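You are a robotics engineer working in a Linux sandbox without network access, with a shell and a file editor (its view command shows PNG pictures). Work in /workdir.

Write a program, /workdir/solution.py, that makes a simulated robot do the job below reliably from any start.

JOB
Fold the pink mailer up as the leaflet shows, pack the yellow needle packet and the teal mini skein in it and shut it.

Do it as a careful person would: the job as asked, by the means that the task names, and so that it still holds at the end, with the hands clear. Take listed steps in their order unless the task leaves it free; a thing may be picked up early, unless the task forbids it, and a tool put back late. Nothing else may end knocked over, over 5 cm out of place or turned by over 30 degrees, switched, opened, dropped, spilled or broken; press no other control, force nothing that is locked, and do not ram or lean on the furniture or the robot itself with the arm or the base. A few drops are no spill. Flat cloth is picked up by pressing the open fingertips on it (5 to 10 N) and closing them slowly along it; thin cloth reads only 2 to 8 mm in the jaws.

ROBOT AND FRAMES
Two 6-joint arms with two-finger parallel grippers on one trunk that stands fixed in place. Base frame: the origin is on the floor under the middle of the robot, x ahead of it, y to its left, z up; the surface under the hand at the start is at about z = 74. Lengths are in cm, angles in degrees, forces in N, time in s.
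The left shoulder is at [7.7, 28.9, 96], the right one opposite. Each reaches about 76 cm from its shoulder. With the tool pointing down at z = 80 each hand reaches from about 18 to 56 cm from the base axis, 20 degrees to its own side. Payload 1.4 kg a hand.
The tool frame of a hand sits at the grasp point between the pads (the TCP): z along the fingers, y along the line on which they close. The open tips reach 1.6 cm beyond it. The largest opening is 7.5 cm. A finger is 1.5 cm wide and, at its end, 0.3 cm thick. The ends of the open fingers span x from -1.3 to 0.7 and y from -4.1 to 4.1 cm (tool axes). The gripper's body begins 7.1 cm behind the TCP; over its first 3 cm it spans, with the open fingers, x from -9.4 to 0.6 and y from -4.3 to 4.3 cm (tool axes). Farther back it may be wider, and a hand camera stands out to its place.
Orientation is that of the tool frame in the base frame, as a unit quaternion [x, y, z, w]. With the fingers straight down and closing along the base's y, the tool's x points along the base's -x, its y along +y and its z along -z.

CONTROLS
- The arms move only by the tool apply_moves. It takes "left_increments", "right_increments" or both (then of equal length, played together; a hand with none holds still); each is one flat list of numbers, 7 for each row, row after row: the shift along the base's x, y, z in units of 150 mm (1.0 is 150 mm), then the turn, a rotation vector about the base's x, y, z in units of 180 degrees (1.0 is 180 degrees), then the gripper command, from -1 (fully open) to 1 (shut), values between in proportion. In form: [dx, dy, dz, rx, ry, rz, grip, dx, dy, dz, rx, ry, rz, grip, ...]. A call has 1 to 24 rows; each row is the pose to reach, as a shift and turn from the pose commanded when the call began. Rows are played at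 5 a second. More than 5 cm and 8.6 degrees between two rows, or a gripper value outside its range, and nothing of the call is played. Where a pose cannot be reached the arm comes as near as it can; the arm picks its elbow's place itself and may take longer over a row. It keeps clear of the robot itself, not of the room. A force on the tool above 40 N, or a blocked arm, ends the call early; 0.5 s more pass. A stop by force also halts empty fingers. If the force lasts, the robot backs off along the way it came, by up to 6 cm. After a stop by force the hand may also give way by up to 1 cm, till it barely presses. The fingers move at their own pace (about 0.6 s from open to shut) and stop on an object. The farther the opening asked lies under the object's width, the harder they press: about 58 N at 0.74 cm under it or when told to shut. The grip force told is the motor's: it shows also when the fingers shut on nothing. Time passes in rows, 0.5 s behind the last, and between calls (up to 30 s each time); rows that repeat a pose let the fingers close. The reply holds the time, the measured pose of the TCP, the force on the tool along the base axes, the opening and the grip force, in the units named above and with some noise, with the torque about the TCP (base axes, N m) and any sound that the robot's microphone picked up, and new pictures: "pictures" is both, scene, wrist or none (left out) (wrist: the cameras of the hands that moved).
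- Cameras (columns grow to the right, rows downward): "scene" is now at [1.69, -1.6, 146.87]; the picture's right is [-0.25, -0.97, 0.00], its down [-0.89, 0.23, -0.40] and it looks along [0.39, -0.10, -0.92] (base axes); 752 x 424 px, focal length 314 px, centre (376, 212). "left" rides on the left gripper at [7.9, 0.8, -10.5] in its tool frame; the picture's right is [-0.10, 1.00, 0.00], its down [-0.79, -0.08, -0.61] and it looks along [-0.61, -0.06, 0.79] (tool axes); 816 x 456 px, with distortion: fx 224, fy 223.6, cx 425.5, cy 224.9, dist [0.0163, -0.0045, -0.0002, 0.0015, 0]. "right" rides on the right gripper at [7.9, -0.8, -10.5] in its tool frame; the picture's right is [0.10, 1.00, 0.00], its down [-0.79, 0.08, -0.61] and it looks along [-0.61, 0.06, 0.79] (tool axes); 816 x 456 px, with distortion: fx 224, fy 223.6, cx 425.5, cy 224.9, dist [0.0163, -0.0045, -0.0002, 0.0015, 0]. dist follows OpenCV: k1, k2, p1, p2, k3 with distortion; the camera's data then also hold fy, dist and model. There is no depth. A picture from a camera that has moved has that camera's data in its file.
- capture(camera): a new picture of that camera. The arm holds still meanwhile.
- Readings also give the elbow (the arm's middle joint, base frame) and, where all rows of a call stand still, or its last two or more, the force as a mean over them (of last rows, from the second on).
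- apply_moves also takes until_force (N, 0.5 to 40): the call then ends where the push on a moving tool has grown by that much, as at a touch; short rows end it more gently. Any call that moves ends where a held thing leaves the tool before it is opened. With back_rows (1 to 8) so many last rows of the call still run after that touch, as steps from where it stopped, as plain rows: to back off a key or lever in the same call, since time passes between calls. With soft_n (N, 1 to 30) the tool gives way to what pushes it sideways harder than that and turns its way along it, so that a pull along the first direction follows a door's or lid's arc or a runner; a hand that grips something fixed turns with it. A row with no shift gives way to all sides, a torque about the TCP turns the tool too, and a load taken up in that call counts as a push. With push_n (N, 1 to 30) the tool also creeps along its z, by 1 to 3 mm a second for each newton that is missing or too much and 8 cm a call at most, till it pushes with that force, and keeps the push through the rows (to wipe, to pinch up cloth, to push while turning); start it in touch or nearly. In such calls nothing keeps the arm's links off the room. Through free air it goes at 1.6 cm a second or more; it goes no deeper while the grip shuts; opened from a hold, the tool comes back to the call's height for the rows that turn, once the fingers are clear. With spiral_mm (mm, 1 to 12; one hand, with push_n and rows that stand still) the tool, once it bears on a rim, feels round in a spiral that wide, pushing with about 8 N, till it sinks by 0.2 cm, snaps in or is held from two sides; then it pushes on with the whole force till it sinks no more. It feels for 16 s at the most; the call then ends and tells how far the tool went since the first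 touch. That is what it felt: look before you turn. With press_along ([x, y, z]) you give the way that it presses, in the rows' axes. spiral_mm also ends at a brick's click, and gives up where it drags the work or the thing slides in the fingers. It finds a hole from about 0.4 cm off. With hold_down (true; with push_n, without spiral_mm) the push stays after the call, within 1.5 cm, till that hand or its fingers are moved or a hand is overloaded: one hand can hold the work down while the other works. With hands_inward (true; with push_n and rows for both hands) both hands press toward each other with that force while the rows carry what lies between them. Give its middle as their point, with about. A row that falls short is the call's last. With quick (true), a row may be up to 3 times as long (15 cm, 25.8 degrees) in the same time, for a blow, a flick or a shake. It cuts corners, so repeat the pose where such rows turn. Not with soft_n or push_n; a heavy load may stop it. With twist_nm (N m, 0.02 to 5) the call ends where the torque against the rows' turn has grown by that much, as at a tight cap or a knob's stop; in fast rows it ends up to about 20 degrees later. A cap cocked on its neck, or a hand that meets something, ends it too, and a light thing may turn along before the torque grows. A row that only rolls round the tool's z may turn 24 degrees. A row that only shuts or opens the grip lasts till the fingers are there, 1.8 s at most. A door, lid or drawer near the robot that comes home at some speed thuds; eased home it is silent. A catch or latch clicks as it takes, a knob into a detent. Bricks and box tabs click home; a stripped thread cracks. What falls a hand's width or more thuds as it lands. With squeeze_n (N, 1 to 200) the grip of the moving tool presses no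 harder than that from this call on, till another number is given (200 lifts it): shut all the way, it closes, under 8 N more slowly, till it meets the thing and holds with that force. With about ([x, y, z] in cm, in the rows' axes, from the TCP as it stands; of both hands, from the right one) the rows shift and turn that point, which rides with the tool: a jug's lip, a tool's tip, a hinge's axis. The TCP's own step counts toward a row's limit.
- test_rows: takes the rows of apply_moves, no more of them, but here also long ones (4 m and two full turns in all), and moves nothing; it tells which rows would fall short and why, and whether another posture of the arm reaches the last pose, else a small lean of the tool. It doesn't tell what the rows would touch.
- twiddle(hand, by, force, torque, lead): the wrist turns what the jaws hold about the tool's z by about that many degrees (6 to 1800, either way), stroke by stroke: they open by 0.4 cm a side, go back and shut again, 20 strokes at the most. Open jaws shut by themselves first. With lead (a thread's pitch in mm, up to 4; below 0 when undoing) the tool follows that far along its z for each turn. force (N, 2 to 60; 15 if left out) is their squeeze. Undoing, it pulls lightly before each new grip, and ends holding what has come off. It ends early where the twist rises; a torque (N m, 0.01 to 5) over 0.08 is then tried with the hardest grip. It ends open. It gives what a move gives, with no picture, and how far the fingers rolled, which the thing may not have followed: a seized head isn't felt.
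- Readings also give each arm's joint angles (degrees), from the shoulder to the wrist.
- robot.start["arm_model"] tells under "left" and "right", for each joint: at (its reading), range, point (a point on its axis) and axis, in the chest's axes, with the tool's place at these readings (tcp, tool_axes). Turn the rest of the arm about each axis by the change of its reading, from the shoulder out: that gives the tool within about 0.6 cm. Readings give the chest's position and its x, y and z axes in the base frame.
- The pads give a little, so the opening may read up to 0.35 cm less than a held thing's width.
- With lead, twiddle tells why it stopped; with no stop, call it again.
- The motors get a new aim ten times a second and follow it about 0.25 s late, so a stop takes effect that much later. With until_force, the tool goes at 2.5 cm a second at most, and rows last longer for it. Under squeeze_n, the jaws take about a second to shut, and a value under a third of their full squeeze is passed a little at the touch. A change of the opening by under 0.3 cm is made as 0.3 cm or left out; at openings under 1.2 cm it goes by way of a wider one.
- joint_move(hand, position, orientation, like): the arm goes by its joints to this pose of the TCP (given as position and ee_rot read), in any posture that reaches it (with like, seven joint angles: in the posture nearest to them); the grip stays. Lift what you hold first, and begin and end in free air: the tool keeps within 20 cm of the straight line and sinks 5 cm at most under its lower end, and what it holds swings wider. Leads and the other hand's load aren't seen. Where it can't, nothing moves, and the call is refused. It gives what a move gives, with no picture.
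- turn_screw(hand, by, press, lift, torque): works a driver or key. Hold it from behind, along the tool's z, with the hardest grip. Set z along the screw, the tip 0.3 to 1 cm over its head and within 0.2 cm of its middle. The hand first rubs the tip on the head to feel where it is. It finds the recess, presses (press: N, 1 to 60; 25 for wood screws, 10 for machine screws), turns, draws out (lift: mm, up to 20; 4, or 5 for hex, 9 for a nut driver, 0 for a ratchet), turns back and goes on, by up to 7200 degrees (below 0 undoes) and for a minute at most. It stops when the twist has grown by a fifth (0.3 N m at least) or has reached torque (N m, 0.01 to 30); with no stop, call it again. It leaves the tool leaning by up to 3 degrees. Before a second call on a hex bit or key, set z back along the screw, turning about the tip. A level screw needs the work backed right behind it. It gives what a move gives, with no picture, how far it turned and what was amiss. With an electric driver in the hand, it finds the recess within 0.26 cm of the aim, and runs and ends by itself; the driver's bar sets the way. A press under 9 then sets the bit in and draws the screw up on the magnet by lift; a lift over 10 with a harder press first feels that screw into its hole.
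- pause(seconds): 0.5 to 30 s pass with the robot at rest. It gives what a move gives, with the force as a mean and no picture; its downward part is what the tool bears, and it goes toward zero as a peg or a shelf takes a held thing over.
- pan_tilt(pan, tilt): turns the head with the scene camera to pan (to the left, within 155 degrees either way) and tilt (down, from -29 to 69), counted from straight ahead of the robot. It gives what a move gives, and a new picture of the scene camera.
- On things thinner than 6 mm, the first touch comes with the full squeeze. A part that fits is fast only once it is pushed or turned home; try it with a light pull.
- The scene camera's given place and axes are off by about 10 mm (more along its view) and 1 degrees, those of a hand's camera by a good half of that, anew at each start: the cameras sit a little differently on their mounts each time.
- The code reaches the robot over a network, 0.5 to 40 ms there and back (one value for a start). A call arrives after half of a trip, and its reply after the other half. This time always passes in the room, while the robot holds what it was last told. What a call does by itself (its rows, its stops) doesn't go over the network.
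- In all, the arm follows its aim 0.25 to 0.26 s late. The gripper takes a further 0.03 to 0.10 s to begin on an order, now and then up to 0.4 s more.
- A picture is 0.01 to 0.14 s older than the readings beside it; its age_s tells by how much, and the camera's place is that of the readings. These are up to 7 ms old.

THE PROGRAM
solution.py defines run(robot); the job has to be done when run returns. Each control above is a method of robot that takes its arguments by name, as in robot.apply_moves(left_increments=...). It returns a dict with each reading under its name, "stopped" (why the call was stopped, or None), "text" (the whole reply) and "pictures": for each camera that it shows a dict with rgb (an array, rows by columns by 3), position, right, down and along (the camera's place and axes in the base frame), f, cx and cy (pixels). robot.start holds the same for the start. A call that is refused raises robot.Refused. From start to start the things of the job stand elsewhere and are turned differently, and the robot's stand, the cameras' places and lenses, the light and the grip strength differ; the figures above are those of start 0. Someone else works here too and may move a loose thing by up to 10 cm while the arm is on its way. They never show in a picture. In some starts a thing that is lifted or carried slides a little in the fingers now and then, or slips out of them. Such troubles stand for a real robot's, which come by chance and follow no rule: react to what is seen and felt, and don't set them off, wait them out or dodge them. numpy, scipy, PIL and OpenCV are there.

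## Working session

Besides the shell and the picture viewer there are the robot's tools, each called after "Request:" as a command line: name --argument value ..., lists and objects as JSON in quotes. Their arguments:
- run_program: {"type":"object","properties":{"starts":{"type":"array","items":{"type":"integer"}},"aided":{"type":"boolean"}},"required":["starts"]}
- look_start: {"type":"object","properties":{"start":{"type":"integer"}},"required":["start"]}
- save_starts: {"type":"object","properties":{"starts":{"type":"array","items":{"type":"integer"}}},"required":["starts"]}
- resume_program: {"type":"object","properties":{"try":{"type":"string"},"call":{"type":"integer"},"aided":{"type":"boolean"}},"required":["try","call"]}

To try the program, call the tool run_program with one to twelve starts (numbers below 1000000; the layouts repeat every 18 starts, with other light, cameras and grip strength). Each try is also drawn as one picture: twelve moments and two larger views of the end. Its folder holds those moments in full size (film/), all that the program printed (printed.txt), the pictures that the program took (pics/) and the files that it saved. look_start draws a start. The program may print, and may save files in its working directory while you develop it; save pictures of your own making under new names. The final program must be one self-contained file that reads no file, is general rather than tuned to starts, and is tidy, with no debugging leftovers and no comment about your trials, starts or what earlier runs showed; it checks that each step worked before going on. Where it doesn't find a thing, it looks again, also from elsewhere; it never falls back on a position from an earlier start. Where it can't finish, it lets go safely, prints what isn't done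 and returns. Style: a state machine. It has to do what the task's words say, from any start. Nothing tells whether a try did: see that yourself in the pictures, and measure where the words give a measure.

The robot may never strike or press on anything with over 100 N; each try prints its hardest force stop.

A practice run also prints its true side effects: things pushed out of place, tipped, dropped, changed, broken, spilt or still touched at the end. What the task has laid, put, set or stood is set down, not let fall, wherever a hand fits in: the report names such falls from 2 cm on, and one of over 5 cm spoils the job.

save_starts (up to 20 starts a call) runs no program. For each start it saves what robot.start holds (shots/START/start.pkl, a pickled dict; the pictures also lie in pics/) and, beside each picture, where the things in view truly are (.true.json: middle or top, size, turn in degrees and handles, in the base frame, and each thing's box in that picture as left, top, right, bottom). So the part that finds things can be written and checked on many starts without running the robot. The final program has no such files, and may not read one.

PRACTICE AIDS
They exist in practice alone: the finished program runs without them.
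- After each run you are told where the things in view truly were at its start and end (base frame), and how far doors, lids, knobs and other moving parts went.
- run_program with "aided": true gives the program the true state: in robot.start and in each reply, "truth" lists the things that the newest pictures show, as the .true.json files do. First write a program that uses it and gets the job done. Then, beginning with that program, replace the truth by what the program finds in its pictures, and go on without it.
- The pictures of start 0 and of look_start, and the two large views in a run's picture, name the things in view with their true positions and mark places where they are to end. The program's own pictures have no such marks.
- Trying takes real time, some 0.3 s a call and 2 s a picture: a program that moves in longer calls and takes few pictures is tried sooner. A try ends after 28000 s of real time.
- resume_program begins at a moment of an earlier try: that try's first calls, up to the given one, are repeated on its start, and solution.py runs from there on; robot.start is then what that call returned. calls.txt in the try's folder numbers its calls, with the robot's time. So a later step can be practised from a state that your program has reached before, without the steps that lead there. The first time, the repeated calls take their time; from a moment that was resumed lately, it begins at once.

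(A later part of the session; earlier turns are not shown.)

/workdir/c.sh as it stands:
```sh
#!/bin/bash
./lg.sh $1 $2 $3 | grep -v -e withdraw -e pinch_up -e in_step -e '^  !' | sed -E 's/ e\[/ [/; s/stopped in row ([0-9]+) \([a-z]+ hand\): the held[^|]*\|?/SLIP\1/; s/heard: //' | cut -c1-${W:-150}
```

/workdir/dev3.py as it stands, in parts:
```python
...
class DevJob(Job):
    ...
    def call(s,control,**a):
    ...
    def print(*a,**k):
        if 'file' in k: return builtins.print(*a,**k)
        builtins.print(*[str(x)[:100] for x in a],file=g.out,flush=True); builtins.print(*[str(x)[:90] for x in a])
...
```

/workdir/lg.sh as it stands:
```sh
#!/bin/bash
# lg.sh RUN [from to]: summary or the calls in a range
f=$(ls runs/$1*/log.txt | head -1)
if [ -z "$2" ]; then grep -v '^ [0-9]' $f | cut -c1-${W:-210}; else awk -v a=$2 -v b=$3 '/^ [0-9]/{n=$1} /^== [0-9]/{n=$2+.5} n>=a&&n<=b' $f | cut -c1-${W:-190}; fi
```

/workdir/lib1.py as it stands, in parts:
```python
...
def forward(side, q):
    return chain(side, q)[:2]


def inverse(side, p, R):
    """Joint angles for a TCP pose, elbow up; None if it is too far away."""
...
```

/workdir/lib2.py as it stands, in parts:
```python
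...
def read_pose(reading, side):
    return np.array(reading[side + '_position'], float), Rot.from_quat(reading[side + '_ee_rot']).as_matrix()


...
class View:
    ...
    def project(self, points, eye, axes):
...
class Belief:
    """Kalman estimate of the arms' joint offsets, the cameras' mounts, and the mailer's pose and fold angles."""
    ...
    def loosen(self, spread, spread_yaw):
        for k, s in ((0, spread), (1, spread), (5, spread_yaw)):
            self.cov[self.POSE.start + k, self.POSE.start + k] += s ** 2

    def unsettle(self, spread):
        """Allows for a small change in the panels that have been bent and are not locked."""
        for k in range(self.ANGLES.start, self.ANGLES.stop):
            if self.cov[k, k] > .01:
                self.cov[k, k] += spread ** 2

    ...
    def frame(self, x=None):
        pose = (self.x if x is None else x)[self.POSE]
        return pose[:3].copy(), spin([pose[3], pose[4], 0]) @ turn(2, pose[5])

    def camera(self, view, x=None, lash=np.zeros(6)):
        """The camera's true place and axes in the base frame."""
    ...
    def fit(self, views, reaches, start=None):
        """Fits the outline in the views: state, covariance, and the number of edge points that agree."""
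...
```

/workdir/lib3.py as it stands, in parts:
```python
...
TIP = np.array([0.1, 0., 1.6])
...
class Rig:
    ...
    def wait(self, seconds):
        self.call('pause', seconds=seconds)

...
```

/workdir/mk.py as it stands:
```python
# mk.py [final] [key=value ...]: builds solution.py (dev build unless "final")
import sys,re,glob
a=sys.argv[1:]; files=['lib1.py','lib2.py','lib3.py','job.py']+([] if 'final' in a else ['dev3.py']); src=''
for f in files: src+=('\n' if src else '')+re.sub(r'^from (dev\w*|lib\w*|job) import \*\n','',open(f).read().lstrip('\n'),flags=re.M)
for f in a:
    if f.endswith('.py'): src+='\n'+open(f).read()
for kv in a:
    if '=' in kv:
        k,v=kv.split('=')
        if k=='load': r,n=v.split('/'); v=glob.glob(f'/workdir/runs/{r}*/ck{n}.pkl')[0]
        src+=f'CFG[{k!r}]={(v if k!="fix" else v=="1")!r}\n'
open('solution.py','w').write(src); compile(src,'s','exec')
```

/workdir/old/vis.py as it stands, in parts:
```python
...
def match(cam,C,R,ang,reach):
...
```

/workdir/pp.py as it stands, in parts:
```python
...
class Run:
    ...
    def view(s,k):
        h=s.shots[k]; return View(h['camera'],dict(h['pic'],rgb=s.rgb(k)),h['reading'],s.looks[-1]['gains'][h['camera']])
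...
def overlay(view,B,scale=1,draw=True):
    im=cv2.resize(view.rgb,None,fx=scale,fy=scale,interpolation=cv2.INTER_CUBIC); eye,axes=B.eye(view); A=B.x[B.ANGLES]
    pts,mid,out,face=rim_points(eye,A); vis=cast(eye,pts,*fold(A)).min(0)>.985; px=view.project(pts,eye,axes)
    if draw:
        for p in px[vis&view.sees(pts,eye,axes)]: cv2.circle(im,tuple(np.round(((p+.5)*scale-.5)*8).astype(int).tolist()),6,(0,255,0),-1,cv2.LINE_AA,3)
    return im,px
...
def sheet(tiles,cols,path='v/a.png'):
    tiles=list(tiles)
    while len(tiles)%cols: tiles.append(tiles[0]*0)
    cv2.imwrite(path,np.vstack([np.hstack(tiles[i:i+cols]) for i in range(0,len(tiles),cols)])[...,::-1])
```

```bash
cd /workdir; cat pp.py; cat > exp/ear1.py <<'E'
_mv=DevJob.move
def move(s,step=3.,squeeze=None,carrying=False,**paths):
    f=sys._getframe(1).f_code.co_name
    if f=='fold_ears' and step==.8:
        for side,path in paths.items():
            s.call('capture',camera='left'); s.call('capture',camera='scene')
            for p in path[:3]:
                _mv(s,step,squeeze,carrying,**{side:p}); s.call('capture',camera='left'); s.call('capture',camera='scene'); s.call('capture',camera='right')
            raise Done
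    _mv(s,step,squeeze,carrying,**paths)
DevJob.move=move
E
python3 mk.py exp/ear1.py fix=0 load=079_start30/203
```

```text
# helpers for offline work on a run's data.pkl
import pickle,glob,json,os
from job import *
np.set_printoptions(precision=1,suppress=True,linewidth=200)
class Run:
    def __init__(s,name):
        s.dir=glob.glob(f'runs/{name}*')[0]; s.__dict__.update(pickle.load(open(s.dir+'/data.pkl','rb'))); s.files=None
    def rgb(s,k):
        if s.files is None:
            f=s.dir+'/keys.pkl'
            if not os.path.exists(f): pickle.dump({int(cv2.imread(p)[::7,::7].sum()):p for p in glob.glob(s.dir+'/pics/*.png')},open(f,'wb'))
            s.files=pickle.load(open(f,'rb'))
        return cv2.imread(s.files[s.shots[k]['key']])[...,::-1].copy()
    def view(s,k):
        h=s.shots[k]; return View(h['camera'],dict(h['pic'],rgb=s.rgb(k)),h['reading'],s.looks[-1]['gains'][h['camera']])
    def belief(s,look,truth=False):
        B=Belief(); B.x,B.cov=look['x'].copy(),look['cov'].copy()
        if truth: B.x=look['after'].copy(); B.x[B.ANGLES]=s.shots[look['last']-1]['tang']
        return B
def overlay(view,B,scale=1,draw=True):
    im=cv2.resize(view.rgb,None,fx=scale,fy=scale,interpolation=cv2.INTER_CUBIC); eye,axes=B.eye(view); A=B.x[B.ANGLES]
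    pts,mid,out,face=rim_points(eye,A); vis=cast(eye,pts,*fold(A)).min(0)>.985; px=view.project(pts,eye,axes)
    if draw:
        for p in px[vis&view.sees(pts,eye,axes)]: cv2.circle(im,tuple(np.round(((p+.5)*scale-.5)*8).astype(int).tolist()),6,(0,255,0),-1,cv2.LINE_AA,3)
    return im,px
def crop(view,B,size=460,draw=True,pad=10):
    _,px=overlay(view,B); lo=np.maximum(px.min(0)-pad,0); hi=np.minimum(px.max(0)+pad,view.rgb.shape[1::-1]); sc=size/max(hi-lo)
    im=overlay(view,B,sc,draw)[0]; a,b=(lo*sc).astype(int),(hi*sc).astype(int); im=im[a[1]:b[1],a[0]:b[0]][:size,:size]
    out=np.zeros((size,size,3),'u1'); out[:im.shape[0],:im.shape[1]]=im; return out
def sheet(tiles,cols,path='v/a.png'):
    tiles=list(tiles)
    while len(tiles)%cols: tiles.append(tiles[0]*0)
    cv2.imwrite(path,np.vstack([np.hstack(tiles[i:i+cols]) for i in range(0,len(tiles),cols)])[...,::-1])
```

Request:
resume_program --try "079_start30" --call 203 --aided true

```text
start 30: the program ran to its end; ended at 379 s after 20 calls; force stops 1, the hardest at 40 N; side effects: kit box is still touched; kit box right back ear is still touched; picture: runs/080_start30/film.png
truly, at the start (base frame, cm): pink mailer middle [43.4, 0.4, 74.1], turned -160.0 degrees; yellow needle packet middle [46.4, -37.1, 74.8], turned 10.0 degrees; pink mailer inside top [43.6, 0.1, 74.3], turned -160.0 degrees; teal mini skein middle [50.6, 23.7, 75.7], turned 23.0 degrees; pink mailer right lid wing middle [39.7, -20.1, 74.1], turned to 0.0 degrees (shut 90.0, open 0.0); pink mailer right back ear middle [35.5, -11.9, 74.1], turned to 0.0 degrees (shut 90.0, open 0.0); pink mailer lid middle [49.5, -16.4, 74.1], turned to -0.0 degrees (shut 90.0, open 0.0); pink mailer back wall middle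 [46.5, -8.1, 74.1], turned to -0.0 degrees (shut 90.0, open 0.0); pink mailer tuck flap middle [52.4, -24.4, 74.1], turned to -0.0 degrees (shut 90.0, open 0.0); pink mailer right outer wall middle [31.7, -3.8, 74.1], turned to -0.0 degrees (shut 90.0, open 0.0); pink mailer right wall top middle [28.4, -5.0, 74.1], turned to -0.0 degrees (shut 90.0, open 0.0); pink mailer right inner wall middle [25.2, -6.2, 74.1], turned to 0.0 degrees (shut 90.0, open 0.0); pink mailer left lid wing middle [59.5, -12.9, 74.1], turned to 0.0 degrees (shut 90.0, open 0.0); pink mailer left back ear middle [57.4, -4.0, 74.1], turned to 0.0 degrees (shut 90.0, open 0.0); pink mailer right front ear middle [29.5, 4.9, 74.1], turned to -0.0 degrees (shut 90.0, open 0.0); pink mailer front wall middle [40.4, 8.9, 74.1], turned to 0.0 degrees (shut 90.0, open 0.0)
truly, at the end (base frame, cm): pink mailer middle [45.3, 1.3, 74.1], turned -89.0 degrees; yellow needle packet middle [46.4, -37.1, 74.8], turned 10.0 degrees; pink mailer inside top [45.7, 1.3, 74.3], turned -89.0 degrees; pink mailer right back ear middle [49.7, -9.2, 77.5], turned to 53.2 degrees (shut 90.0, open 0.0); pink mailer right outer wall middle [45.4, -11.2, 74.1], turned to 0.0 degrees (shut 90.0, open 0.0); pink mailer right wall top middle [45.5, -14.7, 74.2], turned to 0.7 degrees (shut 90.0, open 0.0); pink mailer back wall middle [51.7, 1.4, 77.3], turned to 81.1 degrees (shut 90.0, open 0.0); pink mailer front wall middle [38.8, 1.2, 77.2], turned to 78.8 degrees (shut 90.0, open 0.0); pink mailer right inner wall middle [45.5, -18.1, 74.2], turned to -0.0 degrees (shut 90.0, open 0.0); pink mailer right front ear middle [38.9, -10.4, 77.1], turned to -0.8 degrees (shut 90.0, open 0.0); pink mailer left outer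 wall middle [45.1, 13.8, 74.1], turned to 0.0 degrees (shut 90.0, open 0.0); pink mailer right lid wing middle [52.5, -9.0, 86.2], turned to 18.1 degrees (shut 90.0, open 0.0); pink mailer left back ear middle [51.6, 13.0, 77.1], turned to -1.0 degrees (shut 90.0, open 0.0); pink mailer left front ear middle [38.6, 12.9, 77.1], turned to -0.8 degrees (shut 90.0, open 0.0); pink mailer lid middle [53.1, 1.4, 86.0], turned to -0.1 degrees (shut 90.0, open 0.0); pink mailer left wall top middle [45.1, 17.3, 74.2], turned to 0.4 degrees (shut 90.0, open 0.0)
truly, parts that move: pink mailer right lid wing turns from 90 (shut) to 0 (open) degrees: 0 at the start, 0 to 35.7 on the way, 18.1 at the end; pink mailer right back ear turns from 90 (shut) to 0 (open) degrees: 0 at the start, -8.6 to 53.6 on the way, 53.2 at the end; pink mailer lid turns from 90 (shut) to 0 (open) degrees: -0 at the start, -0.1 to 2.2 on the way, -0.1 at the end; pink mailer back wall turns from 90 (shut) to 0 (open) degrees: -0 at the start, -0.1 to 140.4 on the way, 81.1 at the end; pink mailer tuck flap turns from 90 (shut) to 0 (open) degrees: -0 at the start, -2.7 to 0.3 on the way, -1 at the end; pink mailer right outer wall turns from 90 (shut) to 0 (open) degrees: -0 at the start, -0 to 6.6 on the way, 0 at the end; pink mailer right wall top turns from 90 (shut) to 0 (open) degrees: -0 at the start, -0.1 to 2.3 on the way, 0.7 at the end; pink mailer right inner wall turns from 90 (shut) to 0 (open) degrees: 0 at the start, 0 to 0.2 on the way, -0 at the end
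```

```bash
cd /workdir; cat runs/080*/log.txt | cut -c1-150; cat > /tmp/a.py <<'E'
from pp import *
r=Run('080'); r0=Run('079_start30'); r.looks=r0.looks
T=[]
for k,h in enumerate(r.shots):
    if h['camera']!='left' : continue
    v=r.view(k); B=Belief(); B.x=h['x'].copy()
    im,px=overlay(v,B,3,False)
    q=v.joints['right']; p,R=forward('right',q+B.x[B.OFFSETS['right']]); p=p+B.x[B.SHIFT['right']]
    eye,axes=B.camera(v)
    pts=np.array([p+R@t for t in ([.6,0,1.6],[.6,0,0],[.6,0,-2],[.6,0,-4])])
    pp_=v.project(pts,eye,axes)
    for a in pp_: cv2.circle(im,tuple(((a+.5)*3).astype(int).tolist()),3,(0,255,255),-1)
    c=((pp_[0]+.5)*3).astype(int); T.append(im[max(c[1]-190,0):,max(c[0]-200,0):][:340,:400])
sheet(T,2)
E
python3 - < /tmp/a.py
```

```text
== 203 fold_ears right [ 45.2   1.4 -89. ] front=79 back=76 flap=-1 RW=18 LBE=-1 t=360
 204 hold_base:5 L[-1.8 0.5 2.1] e[0.2 -0. 0.1] f[0 -1 0] w0.0 [45.2 1.4 -89. ] front=79 back=76 flap=-1 RW=18 LBE=-1 
 205 hold_base:7 L[-2.1 0.3 0.7] e[-0.1 -0.2 -0. ] f[-1 -1 5] w0.0 
 206 bear_down:4 L[-2.2 -0.1 0.2] e[-0.2 -0.6 -0.2] f[-2 -1 21] w0.0 
 207 bear_down:4 L[-2.1 -0.1 0.3] e[-0.1 -0.6 -0.3] f[0 1 18] w0.0 
 208 fold_ears:18 R[17.7 8.4 3.7] e[0. -0.3 0.1] f[0 -1 -1] w0.0 
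 209 fold_ears:21 R[12.6 8.7 2.8] e[-0. 0.1 0.2] f[0 0 0] w0.0 RBE=1 
 212 fold_ears:22 R[13.3 4.9 2.2] e[0. -0.8 -0.4] f[0 1 -1] w0.0 back=86 RBE=42 
 216 fold_ears:22 R[12.9 3.9 2.4] e[-0.1 -0.7 -0.2] f[1 2 -1] w0.0 back=81 
 220 fold_ears:22 R[12.2 3.2 2.6] e[-0.2 -0.5 -0. ] f[1 2 -1] w0.0 RBE=54 
== end 223 [ 45.3   1.3 -89. ] base=0 front=79 back=81 lid=-0 flap=-1 RFE=-1 RBE=53 RO=0 RT=1 RI=-0 RW=18 LFE=-1 LBE=-1 LO=0 LT=0 LI=0 LW=0 t=379 cpu=
```

View /workdir/v/a.png

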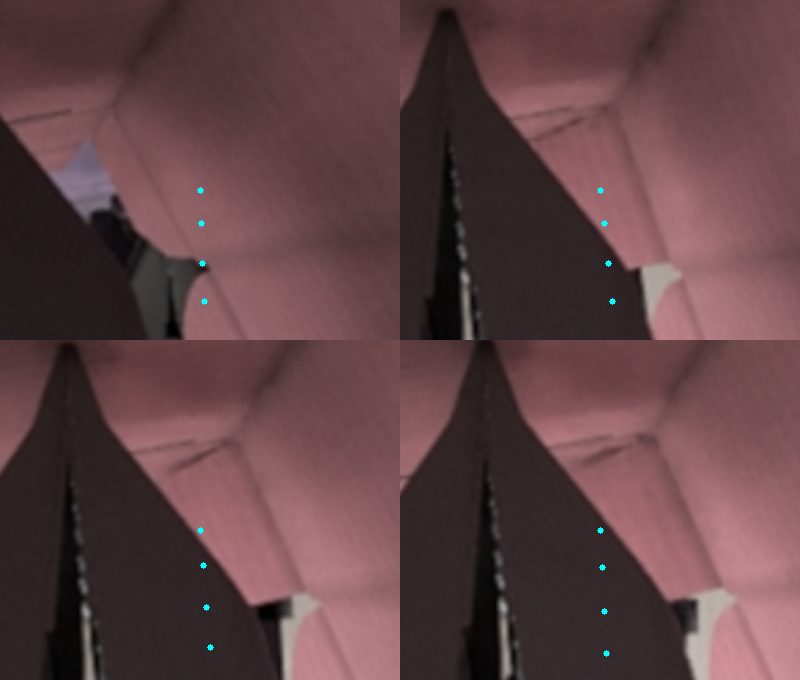

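```bash
cd /workdir; cat > /tmp/a.py <<'E'
from pp import *
r=Run('080'); r0=Run('079_start30'); r.looks=r0.looks
T=[]
for k,h in enumerate(r.shots):
    if h['camera']=='left' : continue
    v=r.view(k); B=Belief(); B.x=h['x'].copy(); B.x[B.ANGLES]=h['tang']
    if h['camera']=='right':
        if len(T)<5: T.append(overlay(v,B,1)[0][:450,150:750])
        continue
    im,px=overlay(v,B,6,True)
    q=v.joints['right']; p,R=forward('right',q+B.x[B.OFFSETS['right']]); p=p+B.x[B.SHIFT['right']]
    eye,axes=B.camera(v)
    pts=np.array([p+R@t for t in ([.6,0,1.6],[.6,0,0],[.6,0,-2],[.6,0,-4])])
    pp_=v.project(pts,eye,axes)
    for a in pp_: cv2.circle(im,tuple(((a+.5)*6).astype(int).tolist()),3,(0,255,255),-1)
    c=((pp_[0]+.5)*6).astype(int); T.append(im[max(c[1]-190,0):,max(c[0]-300,0):][:450,:600])
sheet([T[0],T[1],T[2],T[4]],2)
E
python3 - < /tmp/a.py
```

```text
(no output)
```

View /workdir/v/a.png

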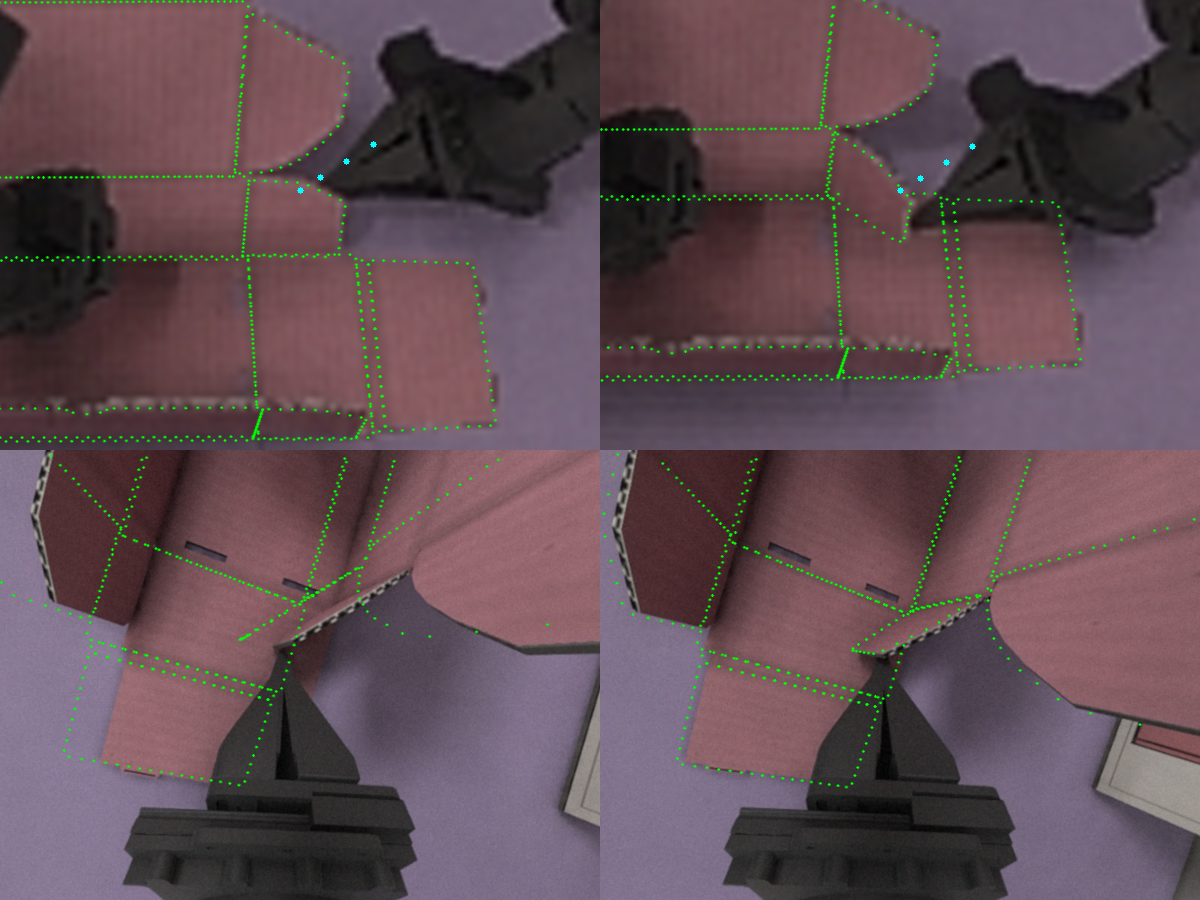

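```bash
cd /workdir; cat > /tmp/a.py <<'E'
from pp import *
np.set_printoptions(precision=2)
r=Run('080'); r0=Run('079_start30'); r.looks=r0.looks
L=[l for l in r0.looks if l['state']==('fold_ears','right')][0]
for k,h in enumerate(r.shots):
    if h['camera']!='right' : continue
    v=r.view(k); B=Belief(); B.x=h['x'].copy(); B.cov=L['cov'].copy(); B.x[B.ANGLES]=h['tang']; B.unsettle(3)
    def tip(x):
        p,R=forward('right',v.joints['right']+x[B.OFFSETS['right']]); o,F=B.frame(x); return F.T@(p+x[B.SHIFT['right']]+R@TIP-o)
    x,cov,n=B.fit([v],(20,12,8,5,3,3))
    print(k,h['pic'].get('age_s'),n,v.joints['right'],tip(B.x),tip(x)-tip(B.x),(x-B.x)[6:12],(x-B.x)[18:24])
    B.loosen(2,4); x,cov,n=B.fit([v],(20,12,8,5,3,3)); print('   loose',n,tip(x)-tip(B.x),(x-B.x)[36:42])
print(L['x'][:36]); print(np.sqrt(np.diag(L['cov']))[:36])
for h in r0.shots[7:14]: print(h['camera'],inverse('right',*read_pose(h['reading'],'right')))
E
python3 - < /tmp/a.py
```

```text
4 0.03 2 [ 3.54 64.54 68.35 50.72 50.4  81.72] [13.31  4.88  2.21] [-0.02 -0.   -0.01] [ 0.01  0.01 -0.01 -0.    0.    0.  ] [ 0.   -0.   -0.   -0.    0.    0.01]
   loose 8 [-0.25  0.76  0.  ] [-0.48 -0.13  0.   -0.    0.   -1.23]
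7 0.021 12 [ 4.87 59.37 76.87 43.91 53.24 82.59] [12.86  3.93  2.38] [ 0.04 -0.02 -0.01] [-0.03  0.04  0.   -0.03 -0.01 -0.03] [-0.01  0.    0.01  0.01 -0.   -0.01]
   loose 46 [ 0.15 -0.38  0.02] [ 0.41  0.17  0.    0.    0.   -0.07]
10 0.036 23 [ 6.35 54.91 84.41 37.06 55.68 84.11] [12.23  3.16  2.59] [ 0.04 -0.01  0.01] [-0.03  0.01  0.03 -0.03 -0.01 -0.02] [-0.    0.    0.    0.01 -0.01 -0.01]
   loose 54 [ 0.15 -0.32  0.01] [ 0.35  0.16  0.    0.    0.   -0.13]
[ 0.22  0.43  0.14  3.39  0.19  2.23 -0.3  -0.39  0.54 -6.93  2.16 -2.81 -0.1  -0.26  0.01  0.17  0.18 -0.15 -0.47 -0.22  0.63  0.06 -0.33 -0.04  0.77 -0.2  -1.4  -0.74 -0.22 -0.05  2.33 -0.64 -0.01
 -2.37 -0.08  0.23]
[0.42 0.3  0.46 0.44 0.16 0.39 0.4  0.25 0.36 0.36 0.13 0.35 0.04 0.07 0.06 0.14 0.13 0.32 0.04 0.06 0.06 0.11 0.1  0.3  0.35 0.27 0.11 0.16 0.23 0.32 0.28 0.28 0.22 0.26 0.29 0.2 ]
right [30.37 38.15 75.21 66.89 90.03 10.45]
right [ 28.66  38.5   85.46  48.77  76.63 -50.66]
right [ 22.07  36.57  96.72  23.51  61.39 -14.76]
right [19.58 40.42 90.   38.88 62.03 32.34]
right [ 35.64  36.11  92.66  40.68 109.91  35.77]
right [ 13.66  31.22  78.09  64.38  50.14 -72.41]
scene [  8.53  21.48 100.02  52.5   69.34   1.92]
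```

```bash
cd /workdir; cat > exp/ear1.py <<'E'
_mv=DevJob.move
def move(s,step=3.,squeeze=None,carrying=False,**paths):
    f=sys._getframe(1).f_code.co_name
    if f=='fold_ears' and step==.8:
        for side,path in paths.items():
            s.wait(1); s.call('capture',camera='right'); s.call('capture',camera='scene')
            for p in (path[:2],path[2:3],path[3:4]):
                _mv(s,step,squeeze,carrying,**{side:p}); s.wait(1); s.call('capture',camera='right'); s.call('capture',camera='scene')
            raise Done
    _mv(s,step,squeeze,carrying,**paths)
DevJob.move=move
E
python3 mk.py exp/ear1.py fix=0 load=079_start30/203
```

```text
(no output)
```

Request:
resume_program --try "079_start30" --call 203 --aided true

```text
start 30: the program ran to its end; ended at 386 s after 22 calls; force stops 0; side effects: kit box is still touched; picture: runs/081_start30/film.png
truly, at the start (base frame, cm): pink mailer middle [43.4, 0.4, 74.1], turned -160.0 degrees; yellow needle packet middle [46.4, -37.1, 74.8], turned 10.0 degrees; pink mailer inside top [43.6, 0.1, 74.3], turned -160.0 degrees; teal mini skein middle [50.6, 23.7, 75.7], turned 23.0 degrees; pink mailer right lid wing middle [39.7, -20.1, 74.1], turned to 0.0 degrees (shut 90.0, open 0.0); pink mailer right back ear middle [35.5, -11.9, 74.1], turned to 0.0 degrees (shut 90.0, open 0.0); pink mailer lid middle [49.5, -16.4, 74.1], turned to -0.0 degrees (shut 90.0, open 0.0); pink mailer back wall middle [46.5, -8.1, 74.1], turned to -0.0 degrees (shut 90.0, open 0.0); pink mailer tuck flap middle [52.4, -24.4, 74.1], turned to -0.0 degrees (shut 90.0, open 0.0); pink mailer right outer wall middle [31.7, -3.8, 74.1], turned to -0.0 degrees (shut 90.0, open 0.0); pink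 mailer right wall top middle [28.4, -5.0, 74.1], turned to -0.0 degrees (shut 90.0, open 0.0); pink mailer right inner wall middle [25.2, -6.2, 74.1], turned to 0.0 degrees (shut 90.0, open 0.0); pink mailer left lid wing middle [59.5, -12.9, 74.1], turned to 0.0 degrees (shut 90.0, open 0.0); pink mailer left back ear middle [57.4, -4.0, 74.1], turned to 0.0 degrees (shut 90.0, open 0.0); pink mailer right front ear middle [29.5, 4.9, 74.1], turned to -0.0 degrees (shut 90.0, open 0.0); pink mailer front wall middle [40.4, 8.9, 74.1], turned to 0.0 degrees (shut 90.0, open 0.0)
truly, at the end (base frame, cm): pink mailer middle [45.2, 1.4, 74.1], turned -89.0 degrees; yellow needle packet middle [46.4, -37.1, 74.8], turned 10.0 degrees; pink mailer inside top [45.6, 1.4, 74.3], turned -89.0 degrees; teal mini skein middle [35.8, 38.3, 75.7], turned -2.0 degrees; pink mailer right back ear middle [50.9, -10.0, 77.2], turned to 17.3 degrees (shut 90.0, open 0.0); pink mailer right outer wall middle [45.4, -11.1, 74.2], turned to 0.0 degrees (shut 90.0, open 0.0); pink mailer right wall top middle [45.4, -14.6, 74.2], turned to 0.7 degrees (shut 90.0, open 0.0); pink mailer back wall middle [51.6, 1.5, 77.3], turned to 81.6 degrees (shut 90.0, open 0.0); pink mailer front wall middle [38.7, 1.3, 77.2], turned to 78.8 degrees (shut 90.0, open 0.0); pink mailer right inner wall middle [45.5, -18.0, 74.2], turned to -0.0 degrees (shut 90.0, open 0.0); pink mailer right front ear middle [38.9, -10.3, 77.1], turned to -0.8 degrees (shut 90.0, open 0.0); pink mailer left outer wall middle [45.1, 13.9, 74.1], turned to 0.0 degrees (shut 90.0, open 0.0); pink mailer right lid wing middle [52.3, -8.9, 86.2], turned to 18.1 degrees (shut 90.0, open 0.0); pink mailer left back ear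 middle [51.5, 13.1, 77.1], turned to -1.0 degrees (shut 90.0, open 0.0); pink mailer left front ear middle [38.6, 12.9, 77.1], turned to -0.8 degrees (shut 90.0, open 0.0); pink mailer lid middle [52.9, 1.5, 86.1], turned to -0.2 degrees (shut 90.0, open 0.0)
truly, parts that move: pink mailer right lid wing turns from 90 (shut) to 0 (open) degrees: 0 at the start, 0 to 18.1 on the way, 18.1 at the end; pink mailer right back ear turns from 90 (shut) to 0 (open) degrees: 0 at the start, 0 to 17.3 on the way, 17.3 at the end; pink mailer lid turns from 90 (shut) to 0 (open) degrees: -0 at the start, -0.2 to 0.5 on the way, -0.2 at the end; pink mailer back wall turns from 90 (shut) to 0 (open) degrees: -0 at the start, -0 to 81.6 on the way, 81.6 at the end; pink mailer tuck flap turns from 90 (shut) to 0 (open) degrees: -0 at the start, -0 to -0 on the way, -0 at the end; pink mailer right outer wall turns from 90 (shut) to 0 (open) degrees: -0 at the start, -0 to -0 on the way, 0 at the end; pink mailer right wall top turns from 90 (shut) to 0 (open) degrees: -0 at the start, -0 to 0.8 on the way, 0.7 at the end; pink mailer right inner wall turns from 90 (shut) to 0 (open) degrees: 0 at the start, 0 to 0 on the way, -0 at the end
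```

```bash
cd /workdir; cat runs/081*/log.txt | cut -c1-150 | tail -11; sed -i "s/Run('080')/Run('081')/" /tmp/a.py; python3 - < /tmp/a.py | head -8;  cat > /tmp/b.py <<'E'
from pp import *
r=Run('081'); r0=Run('079_start30'); r.looks=r0.looks
T=[]
for k,h in enumerate(r.shots):
    v=r.view(k); B=Belief(); B.x=h['x'].copy(); B.x[B.ANGLES]=h['tang']
    if h['camera']=='right':
        T.append(overlay(v,B,1)[0][50:400,200:700])
        continue
    im,px=overlay(v,B,6,True)
    q=v.joints['right']; p,R=forward('right',q+B.x[B.OFFSETS['right']]); p=p+B.x[B.SHIFT['right']]
    eye,axes=B.camera(v)
    pts=np.array([p+R@t for t in ([.6,0,1.6],[.6,0,0],[.6,0,-2],[.6,0,-4])])
    pp_=v.project(pts,eye,axes)
    for a in pp_: cv2.circle(im,tuple(((a+.5)*6).astype(int).tolist()),3,(0,255,255),-1)
    c=((pp_[0]+.5)*6).astype(int); T.append(im[max(c[1]-190,0):,max(c[0]-250,0):][:350,:500])
sheet(T[:2]+T[4:8],2)
E
python3 - < /tmp/b.py
```

```text
 208 bear_down:4 L[-2.1 -0.2 0.3] e[-0.1 -0.7 -0.3] f[0 1 17] w0.0 
 209 fold_ears:18 R[17.6 8.2 3.5] e[-0. -0.4 -0.1] f[0 -2 0] w0.0 
 210 fold_ears:21 R[12.7 8.6 3. ] e[0.1 -0.1 0.4] f[-1 -3 0] w0.0 
 211 fold_ears:22 
 214 fold_ears:22 R[12.8 3.4 2.4] e[-0.2 -1.1 -0.2] f[1 1 -1] w0.0 back=82 RBE=17 
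 215 fold_ears:22 
 218 fold_ears:22 R[12.2 2.9 2.7] e[-0.2 -0.8 0.1] f[0 2 0] w0.0 
 219 fold_ears:22 
 222 fold_ears:22 R[11.1 2.2 2.7] e[-0.5 -0.7 0.1] f[1 2 -1] w0.0 
 223 fold_ears:22 
== end 225 [ 45.2   1.4 -89. ] base=0 front=79 back=82 lid=-0 flap=-1 RFE=-1 RBE=17 RO=0 RT=1 RI=-0 RW=18 LFE=-1 LBE=-1 LO=0 LT=0 LI=0 LW=0 t=386 cpu=
0 0.013 7 [ 3.42 76.06 44.25 63.88 47.66 81.61] [12.69  8.63  3.03] [-0.01 -0.   -0.02] [ 0.    0.03  0.01 -0.03  0.01  0.  ] [-0.   -0.   -0.   -0.01  0.   -0.  ]
   loose 34 [ 0.14 -0.96  0.04] [ 1.03  0.19  0.    0.    0.   -0.2 ]
2 0.028 13 [ 4.83 59.01 77.69 43.23 52.8  82.61] [12.81  3.81  2.48] [ 0.05 -0.    0.  ] [-0.04  0.02  0.   -0.01 -0.02 -0.02] [-0.01  0.    0.01  0.01 -0.   -0.02]
   loose 44 [ 0.15 -0.38  0.02] [ 0.41  0.17  0.    0.    0.   -0.12]
4 0.038 9 [ 6.39 54.49 85.1  36.64 55.53 84.54] [12.17  3.03  2.7 ] [ 0.   -0.01 -0.01] [-0.    0.02  0.   -0.01 -0.   -0.01] [-0.  0.  0. -0. -0.  0.]
   loose 44 [ 0.23 -0.3   0.01] [ 0.33  0.23  0.    0.    0.   -0.11]
6 0.016 23 [ 8.57 50.99 91.11 30.52 58.57 86.71] [11.15  2.35  2.7 ] [ 0.05 -0.01 -0.01] [-0.05  0.03 -0.   -0.02 -0.01 -0.01] [-0.01 -0.    0.01  0.    0.01 -0.02]
   loose 49 [ 0.23 -0.27 -0.01] [ 0.28  0.23 -0.   -0.   -0.   -0.1 ]
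```

View /workdir/v/a.png

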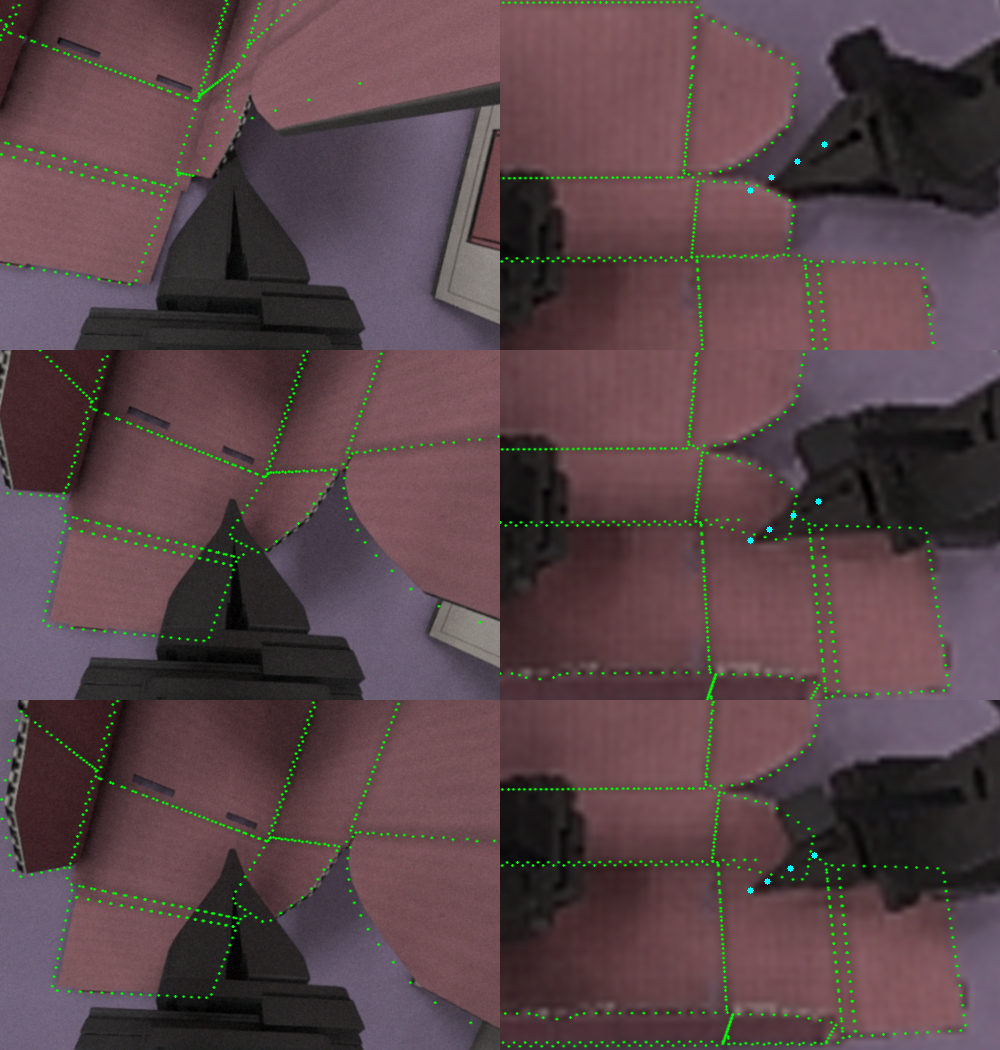

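```bash
cd /workdir; cat > /tmp/a.py <<'E'
from pp import *
for n in ('079_start20','079_start29'):
    r=Run(n); print(n); last=None
    for h in r.shots:
        t=[(t['centre'],t['yaw'],t['n']) for k,t in h['items'].items() if 'packet' in k]
        if t and t[0][:2]!=last: print('  ',h['n'],h['tag'],t[0]); last=t[0][:2]
E
python3 - < /tmp/a.py;  W=150 ./c.sh 079_start20 65 75; W=150 ./c.sh 079_start29 65 90
for d in runs/07[3-9]_start*; do [ -f $d/log.txt ] && python3 - $d <<'P'
import sys,re
L=open(sys.argv[1]+'/log.txt').read().split('\n'); st={}; out=[]; cur=None
for l in L:
    for k,v in re.findall(r'(\w+)=(-?\d+)',l): st[k]=v
    m=re.match(r'== (\d+) roll_side (\w+)',l)
    if m: cur=m[2][0].upper(); n0=None
    if 'feel_table' in l and cur: b0=(st.get('back'),st.get('front'))
    if 'press_tabs:17' in l and cur: n0=int(l.split()[0]); out.append(f"| {cur} b/f={b0[0]}/{b0[1]} T={st.get(cur+'T')} b={st.get('back')}")
    if 'click' in l and cur and n0: out.append(f"+{int(l.split()[0])-n0}x{l.count('click')}")
    if re.match(r'== \d+ bend_flap',l): cur=None
if out: print(sys.argv[1][5:],' '.join(out))
P
done
```

```text
079_start20
   3 explore:5 ([42.4, -32.3, 74.8], 80.0, 3)
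   76 review:3 ([46.2, -41.5, 74.8], 81.0, 76)
   478 glance:2 ([46.1, -41.5, 76.7], 82.0, 478)
   487 review:3 ([35.8, -2.9, 75.1], 1.0, 487)
   505 review:3 ([35.2, -3.2, 75.1], 0.0, 505)
079_start29
   3 explore:5 ([40.9, -27.5, 74.8], -150.0, 3)
   76 review:3 ([50.5, -30.2, 74.8], -148.0, 76)
   92 review:3 ([37.0, -37.4, 74.8], 180.0, 92)
   461 glance:2 ([37.4, -37.8, 76.6], 178.0, 461)
   470 review:3 ([36.8, -2.1, 75.1], -178.0, 470)
   485 review:3 ([36.7, -2.5, 75.1], 179.0, 485)
== 65 park packet [ 41.  -11.4  11. ]  t=81
 66 take:6 R[-2.7 -21. 7.1] [0.1 0. 0.1] f[-2 1 0] w6.6 
 69 take:14 R[-3. -20.8 0.7] [-0.3 -0. -0.1] f[0 0 1] w6.6 
 70 take:15 R[-2.8 -20.9 0.6] [-0.1 -0.1 -0.2] f[0 0 0] w0.0 
park packet was cut short: the packet is not in the jaws
 71 back_off:6 L[-1.4 22.1 21.7] [0.1 -0.2 0. ] f[1 1 -1] w7.5 
 72 back_off:6 R[-3. -22.1 8.5] [0.2 -0.1 0.2] f[1 0 -1] w1.5 
 review err[0.3 0.4 0.3] 
== 65 park packet [  45.9    5.2 -154. ]  t=78
 66 take:6 R[19.3 27.1 7. ] [0.5 -0.1 -0. ] f[0 0 0] w6.5 
 69 take:14 R[19.2 27.3 0.8] [0.3 -0.1 -0. ] f[-1 -1 0] w6.5 
 70 take:15 R[19. 27.5 0.6] [0.1 0.1 -0.1] f[0 0 -1] w0.0 
park packet was cut short: the packet is not in the jaws
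 71 back_off:6 L[-3.9 -21.1 21.9] [-0.2 0. 0.1] f[0 0 -1] w7.5 
 72 back_off:6 R[20.1 27.7 8.5] [-0.2 0.1 0. ] f[-1 0 -1] w1.5 
 review err[-0.3 -0.4 -0.4] 
== 78 park packet [  45.9    5.2 -154. ]  t=95
 79 take:6 R[10.7 34. 7.1] [-0.4 0.3 0.1] f[1 -1 0] w6.5 
 82 take:14 R[11.4 33.8 0.7] [0.3 -0. -0.1] f[-1 0 1] w6.5 
 83 take:15 R[11.1 33.9 0.7] [-0. 0.1 -0.1] f[1 -1 2] w2.3 
 84 take:19 R[10.9 34. 2.3] [-0.2 0.2 0. ] f[0 0 -1] w2.3 
 85 set_down:1 R[26.6 34.7 2.2] [0.3 -0.1 -0.1] f[0 1 -1] w2.3 
 86 set_down:2 R[26.7 34.7 0.7] [0.4 -0.2 -0.1] f[2 0 6] w2.3 
 87 set_down:3 R[26.5 34.8 0.6] [0.2 -0.1 -0.2] f[0 -1 0] w6.5 
 88 set_down:4 R[25.8 35.2 8.1] [-0.5 0.4 0.1] f[0 0 -1] w6.5 
 review err[-0.3 -0.4 -0.3] packet[ -0.5 -0.4 -29. ]
073_start10 | R b/f=78/84 T=56 b=81 +11x2 | L b/f=87/89 T=69 b=87 +2x2
073_start7 | R b/f=79/84 T=58 b=82 +14x2 | L b/f=87/90 T=70 b=87 +2x2
073_start9 | R b/f=79/62 T=55 b=81 +23x2
078_start4 | R b/f=82/84 T=68 b=82 +3x2 | L b/f=87/89 T=69 b=87 +2x2
078_start5 | R b/f=82/86 T=68 b=82 +5x2 | L b/f=87/90 T=71 b=87 +2x2
078_start8 | R b/f=81/83 T=62 b=82 +12x2 | L b/f=87/89 T=75 b=87 +5x2
078_start9 | R b/f=82/85 T=68 b=82 +4x2 | L b/f=87/89 T=72 b=87 +11x2
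079_start20 | R b/f=82/83 T=68 b=82 +20x2 | L b/f=87/89 T=70 b=87 +1x2
079_start24 | R b/f=79/86 T=59 b=81 +28x2 | R b/f=84/88 T=79 b=84 | R b/f=87/88 T=89 b=87
079_start29 | R b/f=82/83 T=68 b=82 +13x2 | L b/f=87/89 T=73 b=87 +1x2
079_start31 | R b/f=82/84 T=69 b=82 +4x2 | L b/f=87/90 T=71 b=87 +2x2
```

```bash
cd /workdir; f(){ grep -E 'press_tabs|bear:' runs/$1/log.txt | awk -v a=$2 -v b=$3 '$1>=a&&$1<=b' | grep -v -E 'press_tabs:23 tab' | sed -E 's/ e\[[^]]*\]//; s/heard: //; s/press_tabs/p/' | cut -c1-110; echo; }; f 079_start20 295 325; f 079_start29 288 308; f 078_start9 330 400
```

```text
 299 p:15 R[7.8 -3.8 7.5] f[-2 0 0] w3.7 RT=70 RI=84 tab[590 108]
 300 p:16 R[8.9 -3.5 7.6] f[-2 -3 4] w0.9 RO=90 RT=68 RI=112 tab[867 37]
 301 p:17 tab[868 37]
 302 p:20 R[8.9 -3.5 7.3] f[2 -7 13] w0.9 tab[867 37]
 303 bear:4 R[8.9 -3.6 7.2] f[2 -10 21] w0.9 tab[868 36]
 304 bear:4 R[9. -3.7 7. ] f[-1 -4 25] w0.9 tab[868 36]
 306 bear:4 R[9. -4. 6.8] f[0 0 25] w1.3 RT=70 RI=107 tab[833 36]
 308 bear:4 R[9. -4.1 6.8] f[-1 1 25] w0.9 [44.6 0.1 -87. ] RI=110 tab[867 35]
 309 bear:4 R[9. -4.1 6.7] f[-1 3 25] w0.9 [44.6 0.1 -88. ] tab[868 34]
 310 bear:4 R[9.1 -4.1 6.6] f[0 -1 25] w0.9 tab[867 34]
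 311 p:23 [44.6 0.1 -87. ] tab[868 34]
 312 bear:4 R[9.1 -4.1 6.6] f[-1 2 25] w0.9 tab[868 34]
 313 bear:4 R[9. -4.2 6.5] f[0 2 26] w0.9 tab[868 34]
 315 bear:4 R[9. -4.2 6.4] f[-1 1 26] w1.2 tab[853 35]
 317 bear:4 R[9. -4.2 6.4] f[1 -3 29] w0.8 RT=71 tab[869 33]
 319 bear:4 R[9.1 -4.2 6.4] f[-3 2 25] w0.9 RT=73 RI=108 tab[868 31]
 320 p:23 RT=77 RI=104 tab[867 27]
 321 bear:4 R[9. -4.1 6.2] f[-2 2 25] w1.2 front=86 back=85 RT=86 RI=93 click, click | tab[855 16]
 322 bear:4 R[9. -4.2 6.2] f[-1 1 25] w1.2 RT=90 RI=90 tab[857 11]
 323 bear:4 R[8.9 -4.2 6.2] f[-1 3 27] w1.3 tab[857 11]
 325 bear:4 R[8.9 -4.2 6.3] f[-1 0 25] w1.3 tab[855 11]

 289 p:15 R[7.8 -4. 7.6] f[-1 -1 1] w3.7 RI=80 tab[589 104]
 290 p:16 R[9. -3.7 7.5] f[-5 1 1] w0.8 RO=90 RT=68 RI=112 tab[868 37]
 291 p:17 tab[867 37]
 292 p:20 R[9. -3.7 7.4] f[0 -7 11] w0.8 tab[867 37]
 293 bear:4 R[9.1 -3.8 7.2] f[2 -9 23] w0.8 tab[868 37]
 295 bear:4 R[9.1 -4. 7. ] f[0 -1 24] w1.3 RT=70 RI=106 tab[823 37]
 296 bear:4 R[9.1 -4.1 6.9] f[0 -4 26] w1.3 tab[823 37]
 297 p:23 [45.1 0.8 -88. ] tab[823 37]
 298 bear:4 R[9.2 -4.3 6.7] f[0 -2 26] w0.9 RI=110 tab[867 34]
 300 bear:4 R[9.3 -4.4 6.4] f[-3 3 25] w0.9 tab[868 34]
 301 bear:4 R[9.3 -4.4 6.4] f[2 -3 26] w0.9 tab[868 34]
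 303 bear:4 R[9.2 -4.4 6.4] f[-3 5 23] w1.3 RT=79 RI=100 tab[855 24]
 304 bear:4 R[9.1 -4.5 6.3] f[-2 4 25] w1.3 front=85 RT=82 RI=97 click, click | tab[856 20]
 305 bear:4 R[9.1 -4.4 6.3] f[-1 0 26] w1.3 front=86 back=86 RT=88 RI=92 tab[855 14]
 306 p:23 RT=90 RI=90 tab[863 11]
 307 bear:4 R[9.1 -4.4 6.3] f[-1 2 26] w1.3 tab[862 11]
 308 p:32 tab[861 11]
```

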